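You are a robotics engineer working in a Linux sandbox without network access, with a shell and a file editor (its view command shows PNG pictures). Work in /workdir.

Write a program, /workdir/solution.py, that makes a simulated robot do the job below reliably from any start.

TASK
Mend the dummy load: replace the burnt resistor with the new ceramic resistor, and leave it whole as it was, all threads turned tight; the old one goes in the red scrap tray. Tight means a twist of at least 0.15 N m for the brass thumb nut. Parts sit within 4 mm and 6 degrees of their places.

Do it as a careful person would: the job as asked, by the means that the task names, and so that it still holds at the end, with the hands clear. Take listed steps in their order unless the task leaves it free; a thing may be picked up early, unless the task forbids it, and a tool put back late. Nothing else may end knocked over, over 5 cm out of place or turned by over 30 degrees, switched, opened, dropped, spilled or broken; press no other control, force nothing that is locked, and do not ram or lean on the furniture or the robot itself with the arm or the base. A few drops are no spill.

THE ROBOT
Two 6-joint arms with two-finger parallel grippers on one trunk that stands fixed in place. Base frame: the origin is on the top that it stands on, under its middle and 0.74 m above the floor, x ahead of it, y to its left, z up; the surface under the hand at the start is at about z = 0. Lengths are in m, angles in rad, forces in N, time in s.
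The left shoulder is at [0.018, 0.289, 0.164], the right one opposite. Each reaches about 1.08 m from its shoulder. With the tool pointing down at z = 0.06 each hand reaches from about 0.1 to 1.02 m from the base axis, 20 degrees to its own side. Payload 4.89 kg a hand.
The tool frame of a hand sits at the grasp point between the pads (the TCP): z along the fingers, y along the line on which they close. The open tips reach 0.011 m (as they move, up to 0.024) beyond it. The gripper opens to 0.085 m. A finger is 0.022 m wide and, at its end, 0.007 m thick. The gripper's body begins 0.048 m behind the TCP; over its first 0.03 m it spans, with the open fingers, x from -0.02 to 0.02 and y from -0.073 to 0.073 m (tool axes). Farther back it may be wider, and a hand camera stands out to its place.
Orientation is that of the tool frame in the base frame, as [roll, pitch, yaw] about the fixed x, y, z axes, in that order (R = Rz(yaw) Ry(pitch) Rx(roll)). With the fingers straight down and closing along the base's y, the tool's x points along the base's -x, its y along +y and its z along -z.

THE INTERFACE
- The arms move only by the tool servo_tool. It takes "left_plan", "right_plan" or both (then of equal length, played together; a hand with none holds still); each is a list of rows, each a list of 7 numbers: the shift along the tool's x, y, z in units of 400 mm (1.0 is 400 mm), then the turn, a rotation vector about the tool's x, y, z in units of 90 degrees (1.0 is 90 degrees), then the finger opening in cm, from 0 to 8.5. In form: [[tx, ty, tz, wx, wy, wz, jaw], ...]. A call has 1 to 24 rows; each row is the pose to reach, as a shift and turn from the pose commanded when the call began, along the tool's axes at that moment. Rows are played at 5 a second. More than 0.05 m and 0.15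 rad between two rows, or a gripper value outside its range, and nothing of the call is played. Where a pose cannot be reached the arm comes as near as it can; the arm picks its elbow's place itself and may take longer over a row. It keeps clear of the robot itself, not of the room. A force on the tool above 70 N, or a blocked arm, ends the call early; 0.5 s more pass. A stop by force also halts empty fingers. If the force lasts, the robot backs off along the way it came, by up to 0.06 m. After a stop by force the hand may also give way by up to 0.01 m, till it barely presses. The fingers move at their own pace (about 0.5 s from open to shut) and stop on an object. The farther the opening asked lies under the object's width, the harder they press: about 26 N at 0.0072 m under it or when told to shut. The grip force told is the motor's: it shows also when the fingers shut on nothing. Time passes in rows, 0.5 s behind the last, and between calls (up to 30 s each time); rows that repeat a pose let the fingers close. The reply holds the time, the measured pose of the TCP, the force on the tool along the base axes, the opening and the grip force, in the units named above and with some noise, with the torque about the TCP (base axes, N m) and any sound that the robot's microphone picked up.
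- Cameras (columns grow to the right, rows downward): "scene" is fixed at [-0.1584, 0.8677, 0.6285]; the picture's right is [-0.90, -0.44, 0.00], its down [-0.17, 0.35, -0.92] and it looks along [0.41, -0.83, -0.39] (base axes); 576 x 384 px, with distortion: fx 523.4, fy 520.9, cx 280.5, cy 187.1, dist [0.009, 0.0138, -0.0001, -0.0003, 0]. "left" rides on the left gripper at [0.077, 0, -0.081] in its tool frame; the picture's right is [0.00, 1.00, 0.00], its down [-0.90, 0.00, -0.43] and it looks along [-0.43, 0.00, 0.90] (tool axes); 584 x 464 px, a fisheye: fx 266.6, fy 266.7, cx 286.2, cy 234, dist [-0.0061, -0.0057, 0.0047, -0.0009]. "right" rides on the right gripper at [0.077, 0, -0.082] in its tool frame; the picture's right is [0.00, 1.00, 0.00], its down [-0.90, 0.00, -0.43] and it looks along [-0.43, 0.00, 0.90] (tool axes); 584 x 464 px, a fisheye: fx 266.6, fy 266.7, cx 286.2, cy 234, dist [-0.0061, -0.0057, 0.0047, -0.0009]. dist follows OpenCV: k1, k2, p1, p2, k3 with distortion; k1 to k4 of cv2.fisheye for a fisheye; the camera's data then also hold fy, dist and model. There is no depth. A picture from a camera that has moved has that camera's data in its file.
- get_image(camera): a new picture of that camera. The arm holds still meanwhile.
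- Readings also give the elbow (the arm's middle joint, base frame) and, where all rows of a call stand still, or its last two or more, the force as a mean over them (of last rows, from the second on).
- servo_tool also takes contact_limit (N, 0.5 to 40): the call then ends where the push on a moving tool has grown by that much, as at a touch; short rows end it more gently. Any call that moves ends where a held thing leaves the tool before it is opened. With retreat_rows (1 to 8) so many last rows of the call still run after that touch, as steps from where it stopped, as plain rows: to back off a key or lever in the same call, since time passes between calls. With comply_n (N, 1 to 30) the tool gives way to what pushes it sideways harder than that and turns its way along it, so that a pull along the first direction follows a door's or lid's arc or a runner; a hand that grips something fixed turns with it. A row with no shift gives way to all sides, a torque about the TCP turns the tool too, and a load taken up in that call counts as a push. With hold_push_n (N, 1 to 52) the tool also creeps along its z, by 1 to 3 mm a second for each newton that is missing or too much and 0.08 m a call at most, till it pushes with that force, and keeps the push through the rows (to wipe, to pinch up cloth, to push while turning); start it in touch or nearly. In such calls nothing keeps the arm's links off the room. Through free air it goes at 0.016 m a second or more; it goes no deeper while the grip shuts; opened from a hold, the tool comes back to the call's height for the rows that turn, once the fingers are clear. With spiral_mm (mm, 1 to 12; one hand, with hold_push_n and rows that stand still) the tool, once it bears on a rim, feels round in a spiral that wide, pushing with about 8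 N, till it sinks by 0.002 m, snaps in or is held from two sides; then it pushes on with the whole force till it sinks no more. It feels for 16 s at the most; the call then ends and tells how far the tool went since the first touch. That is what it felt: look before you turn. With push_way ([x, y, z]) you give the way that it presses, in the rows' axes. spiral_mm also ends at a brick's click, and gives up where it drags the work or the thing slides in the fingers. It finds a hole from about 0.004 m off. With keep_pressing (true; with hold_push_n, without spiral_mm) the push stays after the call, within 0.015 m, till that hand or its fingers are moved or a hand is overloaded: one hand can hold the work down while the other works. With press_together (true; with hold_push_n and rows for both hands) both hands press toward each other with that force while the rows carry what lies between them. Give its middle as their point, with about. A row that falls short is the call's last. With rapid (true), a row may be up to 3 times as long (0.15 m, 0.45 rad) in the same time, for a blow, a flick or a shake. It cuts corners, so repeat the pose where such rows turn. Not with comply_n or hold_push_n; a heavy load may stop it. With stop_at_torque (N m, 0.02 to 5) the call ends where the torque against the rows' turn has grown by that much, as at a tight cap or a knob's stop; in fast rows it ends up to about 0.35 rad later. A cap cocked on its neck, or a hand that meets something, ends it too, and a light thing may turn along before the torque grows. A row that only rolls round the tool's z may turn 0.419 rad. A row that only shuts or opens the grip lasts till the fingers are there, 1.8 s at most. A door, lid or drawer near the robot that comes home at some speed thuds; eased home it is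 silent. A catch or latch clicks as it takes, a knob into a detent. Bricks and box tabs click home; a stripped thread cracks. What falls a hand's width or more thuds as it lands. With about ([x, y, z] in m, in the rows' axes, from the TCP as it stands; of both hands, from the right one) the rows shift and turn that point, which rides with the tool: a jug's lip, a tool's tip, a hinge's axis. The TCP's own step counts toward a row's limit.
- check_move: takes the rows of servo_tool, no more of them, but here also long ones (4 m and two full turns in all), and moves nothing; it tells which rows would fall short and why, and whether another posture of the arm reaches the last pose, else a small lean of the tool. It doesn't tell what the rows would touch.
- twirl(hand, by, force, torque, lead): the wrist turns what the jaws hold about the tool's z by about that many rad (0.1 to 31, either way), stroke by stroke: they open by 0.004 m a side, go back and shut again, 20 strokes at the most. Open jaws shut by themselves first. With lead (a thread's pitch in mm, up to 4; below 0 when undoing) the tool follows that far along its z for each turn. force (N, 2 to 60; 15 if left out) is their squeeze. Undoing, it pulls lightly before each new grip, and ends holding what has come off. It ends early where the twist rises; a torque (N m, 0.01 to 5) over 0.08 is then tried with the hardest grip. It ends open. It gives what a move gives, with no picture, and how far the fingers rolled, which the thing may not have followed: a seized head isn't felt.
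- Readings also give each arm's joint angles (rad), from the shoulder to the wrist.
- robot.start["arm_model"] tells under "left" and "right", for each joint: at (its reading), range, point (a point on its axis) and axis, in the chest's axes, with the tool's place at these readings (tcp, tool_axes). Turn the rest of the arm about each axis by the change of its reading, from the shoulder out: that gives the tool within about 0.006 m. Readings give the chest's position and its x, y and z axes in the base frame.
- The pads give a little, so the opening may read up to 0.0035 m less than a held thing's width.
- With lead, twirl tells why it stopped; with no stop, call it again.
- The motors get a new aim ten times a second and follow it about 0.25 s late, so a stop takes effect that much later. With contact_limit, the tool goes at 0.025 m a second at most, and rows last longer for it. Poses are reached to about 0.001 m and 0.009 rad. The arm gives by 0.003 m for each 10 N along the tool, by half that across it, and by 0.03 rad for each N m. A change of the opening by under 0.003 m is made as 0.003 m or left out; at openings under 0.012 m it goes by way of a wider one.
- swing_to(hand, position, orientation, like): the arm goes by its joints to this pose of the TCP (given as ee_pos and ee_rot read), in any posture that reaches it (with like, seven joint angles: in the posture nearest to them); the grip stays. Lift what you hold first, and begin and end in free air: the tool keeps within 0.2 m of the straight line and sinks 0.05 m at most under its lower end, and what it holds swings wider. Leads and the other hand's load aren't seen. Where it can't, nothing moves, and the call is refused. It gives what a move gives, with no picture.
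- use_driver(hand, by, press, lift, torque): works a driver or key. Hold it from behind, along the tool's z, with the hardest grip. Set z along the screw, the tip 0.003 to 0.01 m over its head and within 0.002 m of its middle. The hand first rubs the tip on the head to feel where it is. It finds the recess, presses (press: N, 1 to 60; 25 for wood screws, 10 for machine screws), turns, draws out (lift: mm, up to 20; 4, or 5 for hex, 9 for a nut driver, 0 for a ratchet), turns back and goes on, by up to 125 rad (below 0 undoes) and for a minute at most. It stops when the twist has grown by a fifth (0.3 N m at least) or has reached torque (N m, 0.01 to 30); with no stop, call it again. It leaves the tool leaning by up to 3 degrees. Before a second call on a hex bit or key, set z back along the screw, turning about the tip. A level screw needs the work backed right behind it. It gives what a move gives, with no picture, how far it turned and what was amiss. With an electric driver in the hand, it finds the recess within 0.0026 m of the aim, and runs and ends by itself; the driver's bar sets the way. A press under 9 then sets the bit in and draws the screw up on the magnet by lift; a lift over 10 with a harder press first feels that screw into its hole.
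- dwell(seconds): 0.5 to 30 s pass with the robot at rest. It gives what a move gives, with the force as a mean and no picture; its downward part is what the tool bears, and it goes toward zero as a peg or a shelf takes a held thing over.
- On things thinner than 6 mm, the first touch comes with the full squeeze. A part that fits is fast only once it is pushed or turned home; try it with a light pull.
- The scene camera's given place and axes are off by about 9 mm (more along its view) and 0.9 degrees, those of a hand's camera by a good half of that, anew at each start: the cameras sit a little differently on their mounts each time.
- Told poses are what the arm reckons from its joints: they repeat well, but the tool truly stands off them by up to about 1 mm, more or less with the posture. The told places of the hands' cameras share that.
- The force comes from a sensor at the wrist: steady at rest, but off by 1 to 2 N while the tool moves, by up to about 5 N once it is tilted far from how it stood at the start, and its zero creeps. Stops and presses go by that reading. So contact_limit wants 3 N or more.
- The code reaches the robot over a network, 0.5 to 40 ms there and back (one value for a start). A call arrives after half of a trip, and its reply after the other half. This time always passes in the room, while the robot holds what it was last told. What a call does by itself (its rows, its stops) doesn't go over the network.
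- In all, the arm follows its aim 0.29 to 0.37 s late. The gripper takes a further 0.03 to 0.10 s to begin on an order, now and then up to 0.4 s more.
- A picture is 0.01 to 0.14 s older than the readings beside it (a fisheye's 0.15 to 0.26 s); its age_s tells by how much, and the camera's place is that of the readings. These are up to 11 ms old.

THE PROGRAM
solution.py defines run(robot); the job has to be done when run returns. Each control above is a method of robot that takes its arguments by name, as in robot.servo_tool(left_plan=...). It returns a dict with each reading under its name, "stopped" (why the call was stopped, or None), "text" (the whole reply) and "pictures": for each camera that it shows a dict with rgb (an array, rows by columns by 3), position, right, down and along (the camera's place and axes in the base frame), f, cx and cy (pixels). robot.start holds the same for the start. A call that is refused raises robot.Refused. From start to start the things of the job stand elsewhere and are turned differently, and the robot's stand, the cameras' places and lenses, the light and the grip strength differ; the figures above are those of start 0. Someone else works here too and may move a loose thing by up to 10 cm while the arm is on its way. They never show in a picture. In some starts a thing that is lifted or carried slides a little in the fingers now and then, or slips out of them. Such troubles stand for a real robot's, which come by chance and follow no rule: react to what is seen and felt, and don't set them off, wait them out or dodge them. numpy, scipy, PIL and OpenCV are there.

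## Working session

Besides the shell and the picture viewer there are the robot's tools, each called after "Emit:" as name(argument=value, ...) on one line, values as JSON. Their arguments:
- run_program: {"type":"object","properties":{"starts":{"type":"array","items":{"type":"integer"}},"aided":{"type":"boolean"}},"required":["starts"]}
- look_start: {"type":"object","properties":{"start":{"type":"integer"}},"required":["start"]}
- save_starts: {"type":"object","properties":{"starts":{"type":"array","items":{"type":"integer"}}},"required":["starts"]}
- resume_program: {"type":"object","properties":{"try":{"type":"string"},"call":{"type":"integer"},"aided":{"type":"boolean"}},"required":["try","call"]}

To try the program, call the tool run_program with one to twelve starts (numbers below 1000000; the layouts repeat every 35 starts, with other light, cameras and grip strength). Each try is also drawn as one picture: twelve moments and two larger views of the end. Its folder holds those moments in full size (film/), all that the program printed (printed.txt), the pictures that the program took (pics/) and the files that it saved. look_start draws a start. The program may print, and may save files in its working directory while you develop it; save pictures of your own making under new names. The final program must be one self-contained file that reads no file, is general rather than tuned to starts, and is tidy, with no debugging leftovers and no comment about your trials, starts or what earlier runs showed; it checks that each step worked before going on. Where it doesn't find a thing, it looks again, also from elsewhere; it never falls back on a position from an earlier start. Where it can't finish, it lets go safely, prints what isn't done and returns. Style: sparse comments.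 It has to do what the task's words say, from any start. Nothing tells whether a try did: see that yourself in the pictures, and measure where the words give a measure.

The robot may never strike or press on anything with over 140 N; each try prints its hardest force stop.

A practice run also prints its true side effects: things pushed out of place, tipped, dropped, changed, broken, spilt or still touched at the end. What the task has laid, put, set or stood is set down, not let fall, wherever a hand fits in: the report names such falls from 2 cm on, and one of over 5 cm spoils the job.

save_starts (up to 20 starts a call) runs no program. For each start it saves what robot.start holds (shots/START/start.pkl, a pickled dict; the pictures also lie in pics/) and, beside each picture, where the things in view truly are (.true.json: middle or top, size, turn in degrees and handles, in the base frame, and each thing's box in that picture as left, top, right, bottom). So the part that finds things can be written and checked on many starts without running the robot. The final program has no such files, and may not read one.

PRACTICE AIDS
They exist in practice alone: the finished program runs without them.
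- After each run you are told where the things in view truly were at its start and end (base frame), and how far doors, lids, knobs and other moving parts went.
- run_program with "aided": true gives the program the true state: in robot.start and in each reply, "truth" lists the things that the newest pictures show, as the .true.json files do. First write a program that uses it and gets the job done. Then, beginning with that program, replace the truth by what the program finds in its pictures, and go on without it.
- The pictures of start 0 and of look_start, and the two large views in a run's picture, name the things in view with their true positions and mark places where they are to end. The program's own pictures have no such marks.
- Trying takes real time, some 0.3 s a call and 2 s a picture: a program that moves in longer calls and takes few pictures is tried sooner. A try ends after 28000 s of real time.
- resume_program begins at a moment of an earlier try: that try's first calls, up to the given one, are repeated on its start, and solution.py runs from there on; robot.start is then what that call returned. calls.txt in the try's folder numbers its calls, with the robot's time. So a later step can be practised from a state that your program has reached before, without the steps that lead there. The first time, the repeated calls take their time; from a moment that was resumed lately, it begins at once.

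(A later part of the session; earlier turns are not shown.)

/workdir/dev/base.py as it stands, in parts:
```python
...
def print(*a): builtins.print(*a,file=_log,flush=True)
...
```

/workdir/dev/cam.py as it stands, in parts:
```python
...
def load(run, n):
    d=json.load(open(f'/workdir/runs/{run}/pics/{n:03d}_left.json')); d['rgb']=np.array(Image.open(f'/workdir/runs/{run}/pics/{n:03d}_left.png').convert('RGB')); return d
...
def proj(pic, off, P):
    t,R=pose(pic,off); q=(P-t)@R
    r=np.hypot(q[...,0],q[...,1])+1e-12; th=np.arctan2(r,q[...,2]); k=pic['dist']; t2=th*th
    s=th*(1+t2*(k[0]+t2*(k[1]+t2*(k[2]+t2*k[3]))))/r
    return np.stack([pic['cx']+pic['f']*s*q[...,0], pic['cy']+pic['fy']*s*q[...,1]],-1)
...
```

View /tmp/a.png

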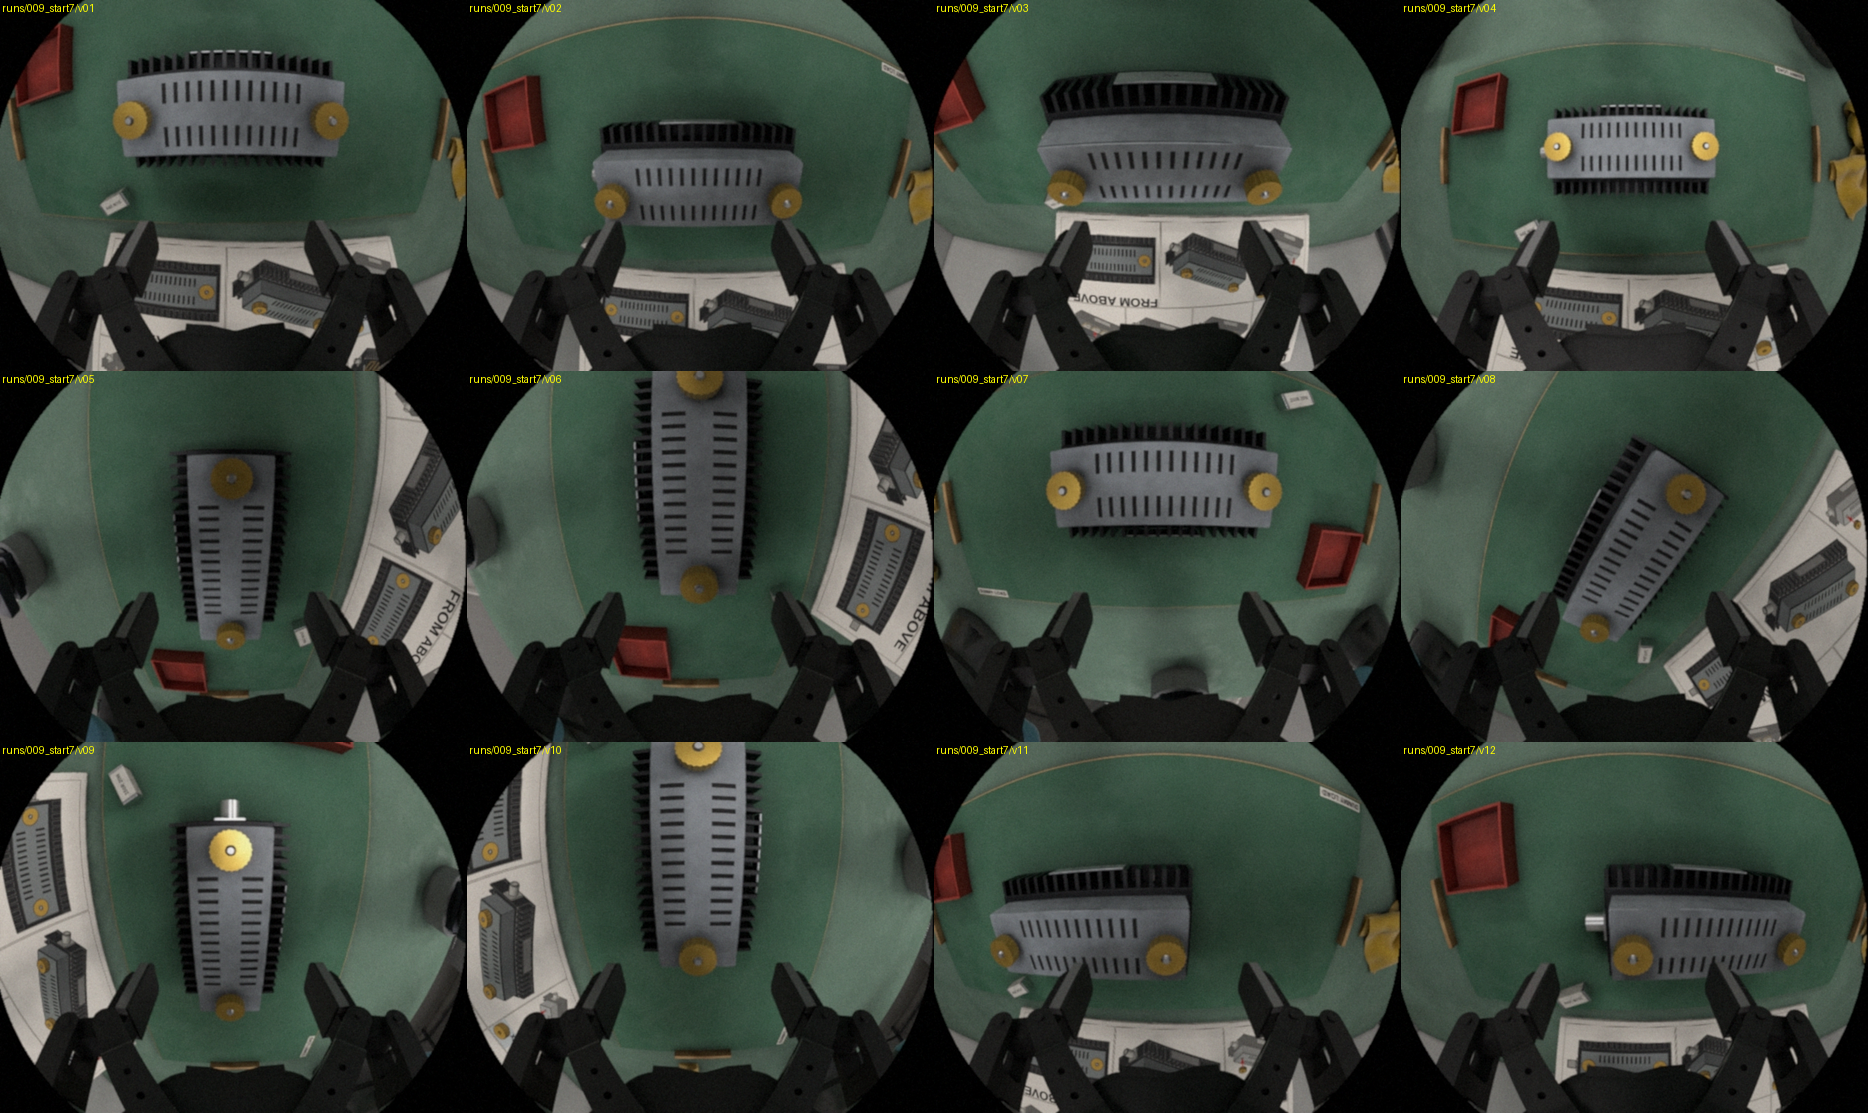

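View /tmp/b.png

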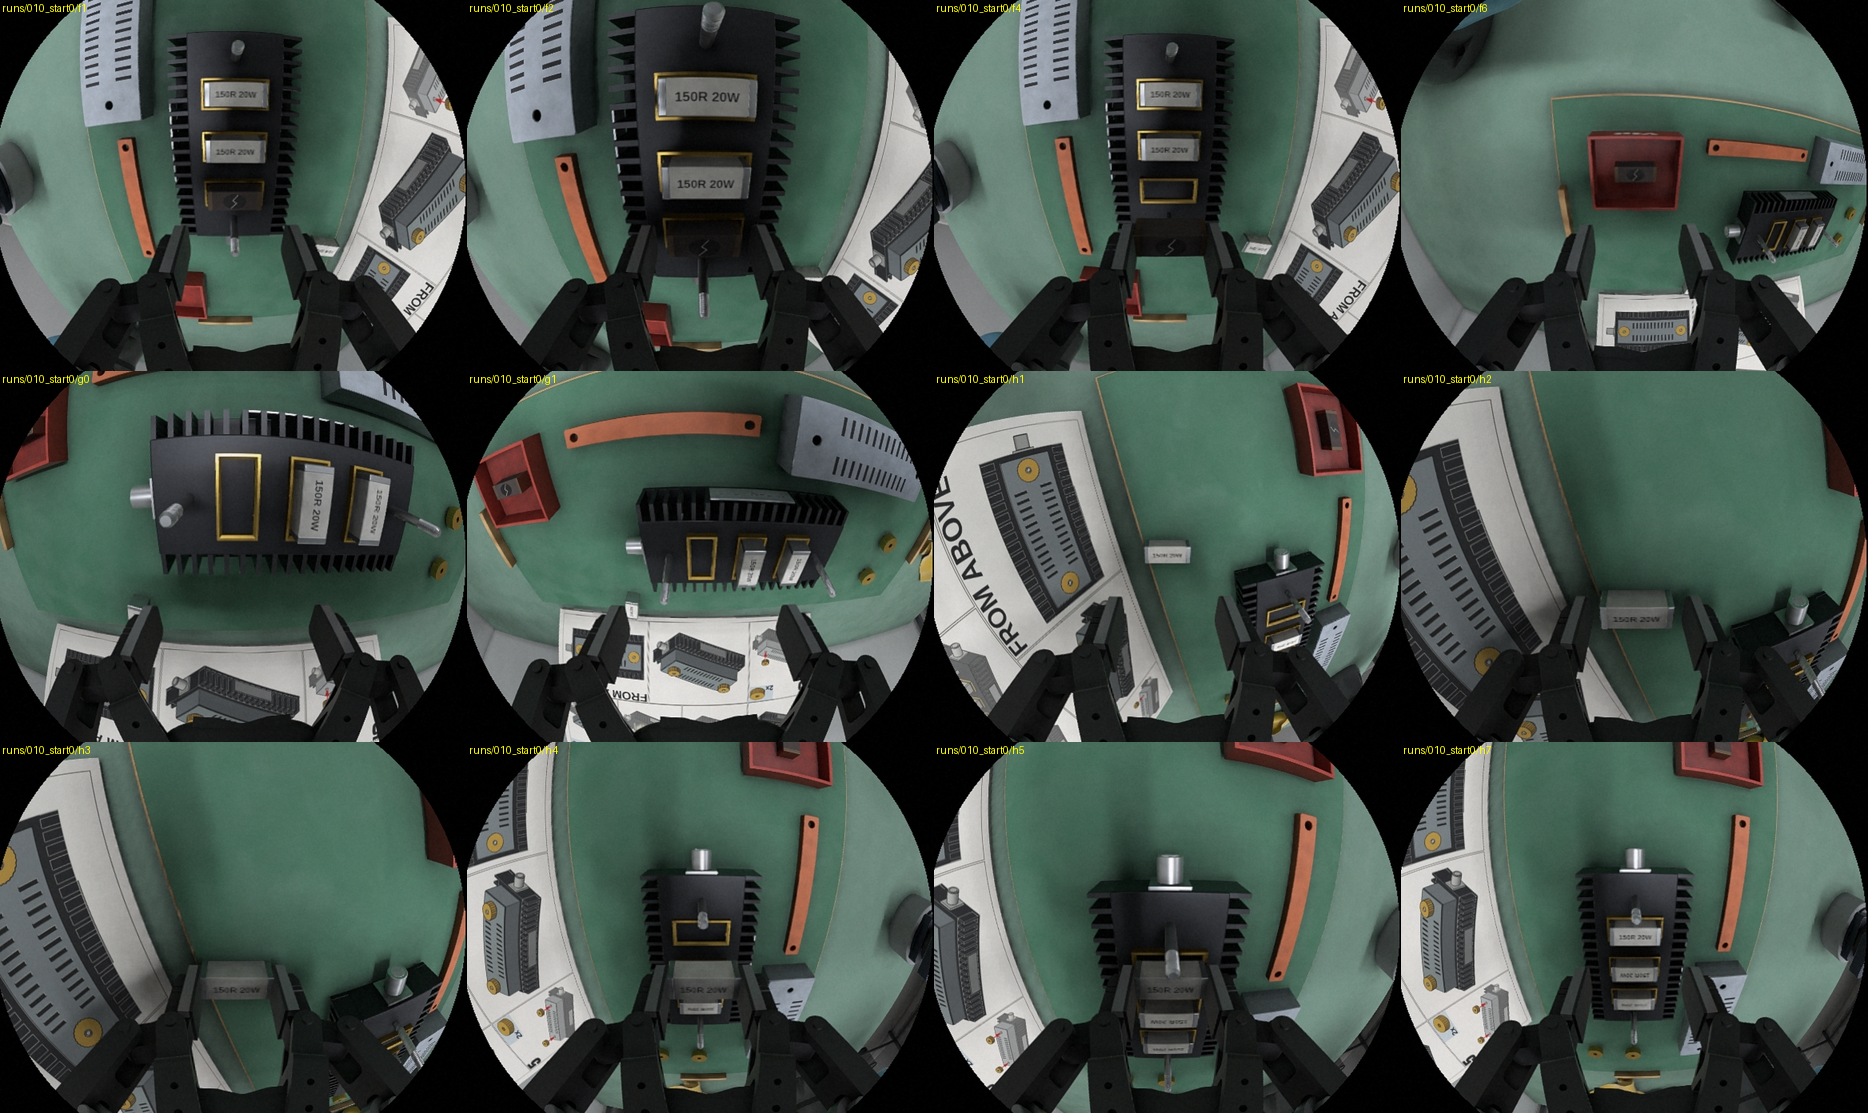

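View /tmp/c.png

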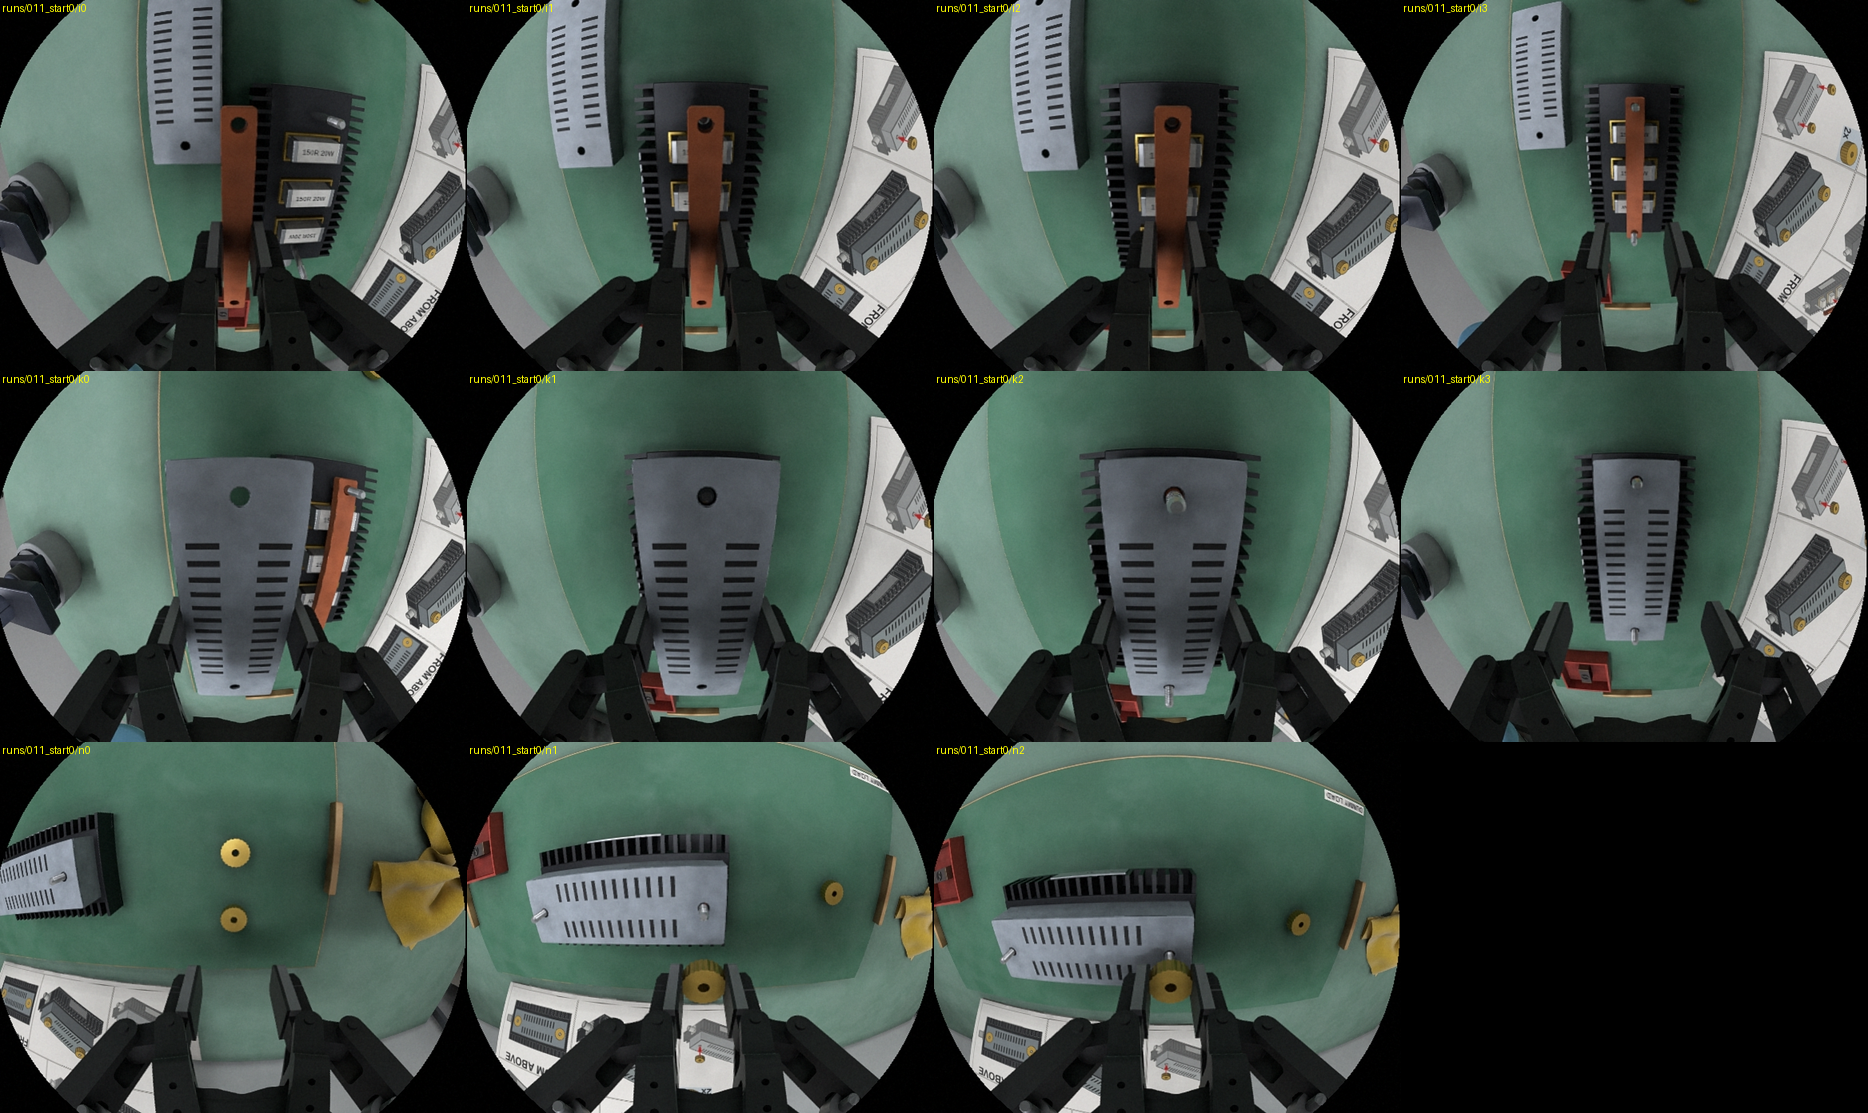

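```bash
cd /workdir/dev; cat > s1.py <<'E'
from cam import *
import glob
np.set_printoptions(linewidth=200,suppress=True,precision=2)
rows=[]
for st in (0,1,4,7,21,34):
    off=np.load(f'off{st}.npy') if st!=21 else np.zeros(6)
    for v in ('v00','v01','v02','v09'):
        d=pickle.load(open(f'/workdir/runs/009_start{st}/{v}.pkl','rb')); pic=d['pic']
        T={o['name']:o for o in pickle.load(open(f'/workdir/runs/009_start{st}/v00.pkl','rb'))['truth'] if 'centre' in o}
        h=np.array(T['grey vented hood']['centre']); 
        def col(P):
            uv=proj(pic,off,np.array(P,float)).astype(np.float32)
            c=cv2.remap(cv2.GaussianBlur(pic['rgb'].astype(np.float32),(0,0),1),uv[None,:,0],uv[None,:,1],cv2.INTER_LINEAR)[0]
            c=np.median(c,0)+1; return '%4d %5.2f %5.2f'%(c[1],np.log(c[0]/c[1]),np.log(c[2]/c[1]))
        r=T['ceramic resistor']['centre']; t=T['red scrap tray']['centre']
        print(st,v,'board',col([[h[0]-.1,h[1]+y,.01] for y in np.linspace(-.1,.2,9)]),'| table',col([[h[0]-.18,h[1]+y,0] for y in np.linspace(-.1,.1,9)]),'| hood',col([[h[0],h[1]+y,.072] for y in np.linspace(-.04,.04,9)]),'| nut',col([[h[0]+.007*np.cos(a),h[1]-.064+.007*np.sin(a),.086] for a in range(6)]),'| res',col([[r[0]+.004*np.cos(a),r[1]+.004*np.sin(a),.027] for a in range(6)]),'| tray',col([[t[0]+.01*np.cos(a),t[1]+.01*np.sin(a),.02] for a in range(6)]),'| sink',col([[h[0]-.036,h[1]+y,.042] for y in np.linspace(-.08,.08,19)]))
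E
python s1.py; python - <<'E'
import json,glob,numpy as np
for s in range(35):
    T={}
    for c in ('left','right','scene'):
        j=json.load(open(f'/workdir/shots/{s}/pics/000_{c}.true.json'))
        j=j['things'] if isinstance(j,dict) else j
        for o in j:
            if 'centre' in o: T[o['name']]=o
    h=T.get('grey vented hood'); r=T.get('ceramic resistor')
    if h and r: print(s,h['centre'][:2],np.round(np.array(r['centre'][:2])-h['centre'][:2],3),r['yaw'],end=' ; ')
E
```

```text
0 v00 board  129 -0.38 -0.17 | table  152 -0.21 -0.09 | hood  160 -0.05  0.06 | nut  210  0.15 -0.63 | res  198 -0.01 -0.01 | tray   77  0.75 -0.05 | sink   65 -0.03  0.07
0 v01 board  119 -0.38 -0.16 | table    1  0.00  0.00 | hood  124 -0.06  0.07 | nut  149  0.17 -0.70 | res  188  0.01 -0.01 | tray   63  0.85 -0.08 | sink   57 -0.02  0.07
0 v02 board  114 -0.38 -0.16 | table    1  0.00  0.00 | hood  100 -0.07  0.07 | nut  113  0.20 -0.73 | res   86 -0.05  0.00 | tray   64  0.85 -0.08 | sink   21 -0.03  0.07
0 v09 board  126 -0.37 -0.16 | table  155 -0.21 -0.09 | hood  119 -0.07  0.06 | nut  255  0.00 -0.22 | res  215  0.00 -0.01 | tray    1  0.00  0.00 | sink  112 -0.05  0.07
1 v00 board   85 -0.42 -0.20 | table   99 -0.26 -0.13 | hood  108 -0.08  0.05 | nut  144  0.13 -0.70 | res  107 -0.03 -0.06 | tray   48  0.78 -0.09 | sink   41 -0.09  0.04
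1 v01 board   90 -0.44 -0.21 | table    1  0.00  0.00 | hood   96 -0.10  0.04 | nut  111  0.16 -0.74 | res  100 -0.04 -0.06 | tray   44  0.85 -0.12 | sink   38 -0.06  0.06
1 v02 board   87 -0.41 -0.19 | table   99 -0.27 -0.13 | hood   82 -0.10  0.02 | nut   82  0.16 -0.80 | res  134 -0.04 -0.04 | tray   47  0.85 -0.13 | sink   14 -0.06  0.07
1 v09 board   81 -0.42 -0.20 | table  104 -0.23 -0.12 | hood   80 -0.10  0.04 | nut  183  0.13 -0.68 | res  121 -0.04 -0.04 | tray    1  0.00  0.00 | sink   22 -0.05  0.03
4 v00 board  117 -0.33 -0.22 | table  147 -0.18 -0.16 | hood  151 -0.02  0.01 | nut  206  0.19 -0.71 | res  190  0.03 -0.06 | tray   70  0.80 -0.11 | sink   52  0.00  0.00
4 v01 board  117 -0.34 -0.22 | table    1  0.00  0.00 | hood  122 -0.02  0.01 | nut  152  0.21 -0.77 | res  190  0.03 -0.06 | tray   60  0.88 -0.15 | sink   46  0.00 -0.02
4 v02 board   95 -0.34 -0.22 | table    1  0.00  0.00 | hood   93 -0.03  0.00 | nut   91  0.23 -0.81 | res  174  0.03 -0.07 | tray   55  0.91 -0.14 | sink   13  0.05  0.01
4 v09 board   93 -0.34 -0.23 | table  129 -0.16 -0.15 | hood   99 -0.02  0.01 | nut  250  0.02 -0.44 | res  168  0.03 -0.07 | tray    1  0.00  0.00 | sink   53 -0.01  0.01
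7 v00 board   85 -0.37 -0.22 | table  101 -0.19 -0.14 | hood  109 -0.03  0.03 | nut  138  0.19 -0.71 | res  130  0.02 -0.06 | tray   45  0.87 -0.10 | sink   35 -0.00  0.03
7 v01 board   89 -0.37 -0.23 | table    1  0.00  0.00 | hood   95 -0.02  0.03 | nut  113  0.21 -0.77 | res  139  0.03 -0.05 | tray   42  0.91 -0.11 | sink   33 -0.02  0.03
7 v02 board   85 -0.37 -0.22 | table    1  0.00  0.00 | hood   84 -0.02  0.03 | nut   88  0.24 -0.81 | res   56  0.02 -0.03 | tray   40  0.95 -0.13 | sink   13 -0.07 -0.04
7 v09 board   89 -0.37 -0.22 | table  112 -0.18 -0.15 | hood   93 -0.03  0.03 | nut  209  0.13 -0.60 | res  145  0.03 -0.05 | tray    1  0.00  0.00 | sink   17  0.06  0.08
21 v00 board  107 -0.32 -0.21 | table  121 -0.14 -0.13 | hood  124  0.01  0.03 | nut  142  0.11 -0.39 | res  132  0.03 -0.06 | tray   64  0.79 -0.09 | sink  155  0.01  0.03
21 v01 board  111 -0.33 -0.20 | table    1  0.00  0.00 | hood   96 -0.01  0.04 | nut  133  0.12 -0.55 | res   96  0.04 -0.08 | tray   56  0.88 -0.11 | sink  130  0.01  0.03
21 v02 board   97 -0.33 -0.20 | table  110 -0.15 -0.13 | hood   86 -0.00  0.02 | nut   72  0.17 -0.54 | res  131  0.05 -0.05 | tray   50  0.91 -0.12 | sink   36  0.02  0.02
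21 v09 board  105 -0.32 -0.21 | table  121 -0.15 -0.12 | hood   98  0.00  0.03 | nut  165  0.08 -0.34 | res  128  0.05 -0.05 | tray    1  0.00  0.00 | sink   50  0.01  0.03
34 v00 board   82 -0.37 -0.22 | table  102 -0.19 -0.15 | hood  108 -0.04  0.02 | nut  133  0.18 -0.74 | res  112  0.02 -0.08 | tray   49  0.82 -0.12 | sink   34 -0.02  0.01
34 v01 board   79 -0.38 -0.22 | table    1  0.00  0.00 | hood   93 -0.04  0.01 | nut   95  0.22 -0.80 | res   95  0.03 -0.08 | tray   43  0.91 -0.15 | sink   24 -0.00  0.01
34 v02 board   66 -0.40 -0.22 | table   87 -0.22 -0.15 | hood   75 -0.04  0.00 | nut   74  0.22 -0.85 | res  110  0.02 -0.07 | tray   41  0.94 -0.15 | sink   10 -0.04 -0.02
34 v09 board   69 -0.39 -0.24 | table   93 -0.20 -0.15 | hood   85 -0.05  0.01 | nut  157  0.18 -0.74 | res  127  0.02 -0.07 | tray    1  0.00  0.00 | sink   23 -0.03 -0.01
0 [0.33, 0.03] [ 0.108 -0.125] 76.0 ; 1 [0.28, 0.08] [ 0.108 -0.047] 64.0 ; 2 [0.28, 0.08] [ 0.125 -0.159] 82.0 ; 3 [0.28, 0.08] [ 0.087 -0.073] 66.0 ; 4 [0.33, 0.13] [ 0.019 -0.141] 50.0 ; 5 [0.28, 0.08] [ 0.103 -0.105] 76.0 ; 6 [0.33, 0.13] [0.035 0.123] 133.0 ; 7 [0.33, 0.03] [ 0.096 -0.13 ] -155.0 ; 8 [0.33, 0.13] [0.09  0.018] -95.0 ; 9 [0.33, 0.18] [ 0.042 -0.215] 97.0 ; 10 [0.38, 0.13] [ 0.018 -0.178] -43.0 ; 11 [0.38, 0.13] [ 0.103 -0.166] 115.0 ; 12 [0.33, 0.08] [ 0.115 -0.098] 8.0 ; 13 [0.28, 0.08] [ 0.104 -0.183] 131.0 ; 14 [0.33, 0.08] [0.084 0.054] 68.0 ; 15 [0.33, 0.03] [ 0.091 -0.049] -133.0 ; 16 [0.28, 0.08] [ 0.125 -0.095] 72.0 ; 17 [0.33, 0.03] [0.019 0.113] 64.0 ; 18 [0.28, 0.08] [0.106 0.009] 46.0 ; 19 [0.33, 0.08] [ 0.079 -0.201] 144.0 ; 20 [0.33, 0.03] [ 0.099 -0.204] 153.0 ; 21 [0.33, -0.02] [0.079 0.   ] -161.0 ; 22 [0.28, 0.08] [ 0.109 -0.042] -63.0 ; 23 [0.33, 0.03] [ 0.087 -0.106] 144.0 ; 24 [0.28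, 0.08] [ 0.125 -0.109] -164.0 ; 25 [0.28, 0.08] [ 0.116 -0.155] 24.0 ; 26 [0.28, 0.08] [ 0.109 -0.118] 177.0 ; 27 [0.33, 0.13] [ 0.081 -0.102] -96.0 ; 28 [0.28, 0.08] [ 0.103 -0.201] -147.0 ; 29 [0.33, 0.03] [0.01  0.123] 68.0 ; 30 [0.38, -0.02] [ 0.079 -0.003] 4.0 ; 31 [0.33, 0.18] [0.078 0.076] 151.0 ; 32 [0.38, 0.08] [ 0.114 -0.122] -143.0 ; 33 [0.28, 0.08] [0.085 0.072] 41.0 ; 34 [0.38, 0.18] [0.085 0.058] 178.0 ; 
```

```bash
cd /workdir/dev; python - <<'E'
from cam import *
off=np.load('off0.npy')
def L(p): return pickle.load(open('/workdir/runs/'+p+'.pkl','rb'))
ims=[]
for n,box in (('010_start0/g0',(170,30,330,260)),('010_start0/f1',(200,20,380,270)),('011_start0/n1',(215,150,375,350)),('011_start0/n0',(230,100,350,260)),('010_start0/h3',(210,230,380,360)),('010_start0/h1',(230,180,350,280))):
    im=L(n)['pic']['rgb'][box[1]:box[3],box[0]:box[2]]
    s=min(600/im.shape[0],600/im.shape[1]); im=cv2.resize(im,None,fx=s,fy=s,interpolation=cv2.INTER_CUBIC)
    c=np.zeros((600,600,3),np.uint8); c[:im.shape[0],:im.shape[1]]=im; ims.append(c)
Image.fromarray(np.vstack([np.hstack(ims[:3]),np.hstack(ims[3:])])).save('/tmp/a.png')
for n,pts in (('011_start0/i0',[(298,200),(298,260)]),('010_start0/g1',[(240,70)]),('010_start0/f1',[(275,250),(310,250),(270,117),(293,103)]),('010_start0/f6',[(275,222),(310,222),(260,240)]),('010_start0/h3',[(270,285),(290,295),(290,318)]),('011_start0/n1',[(285,285),(280,310)])):
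    im=cv2.GaussianBlur(L(n)['pic']['rgb'].astype(np.float32),(0,0),1)
    for u,v in pts:
        c=im[v,u]+1; print(n,u,v,c.round(),np.log(c[[0,2]]/c[1]).round(2))
E
```

```text
011_start0/i0 298 200 [89. 49. 32.] [ 0.6  -0.42]
011_start0/i0 298 260 [79. 43. 29.] [ 0.6 -0.4]
010_start0/g1 240 70 [158.  95.  73.] [ 0.51 -0.27]
010_start0/f1 275 250 [49. 44. 44.] [ 0.1  -0.01]
010_start0/f1 310 250 [40. 37. 36.] [ 0.09 -0.01]
010_start0/f1 270 117 [132. 132. 130.] [-0.   -0.02]
010_start0/f1 293 103 [112. 110. 104.] [ 0.01 -0.05]
010_start0/f6 275 222 [42. 39. 38.] [ 0.08 -0.02]
010_start0/f6 310 222 [46. 42. 42.] [0.1 0. ]
010_start0/f6 260 240 [42. 15. 14.] [ 1.04 -0.07]
010_start0/h3 270 285 [71. 76. 70.] [-0.07 -0.08]
010_start0/h3 290 295 [ 96. 100.  96.] [-0.04 -0.04]
010_start0/h3 290 318 [76. 76. 73.] [ 0.   -0.04]
011_start0/n1 285 285 [89. 78. 38.] [ 0.13 -0.72]
011_start0/n1 280 310 [101.  83.  38.] [ 0.2  -0.78]
```

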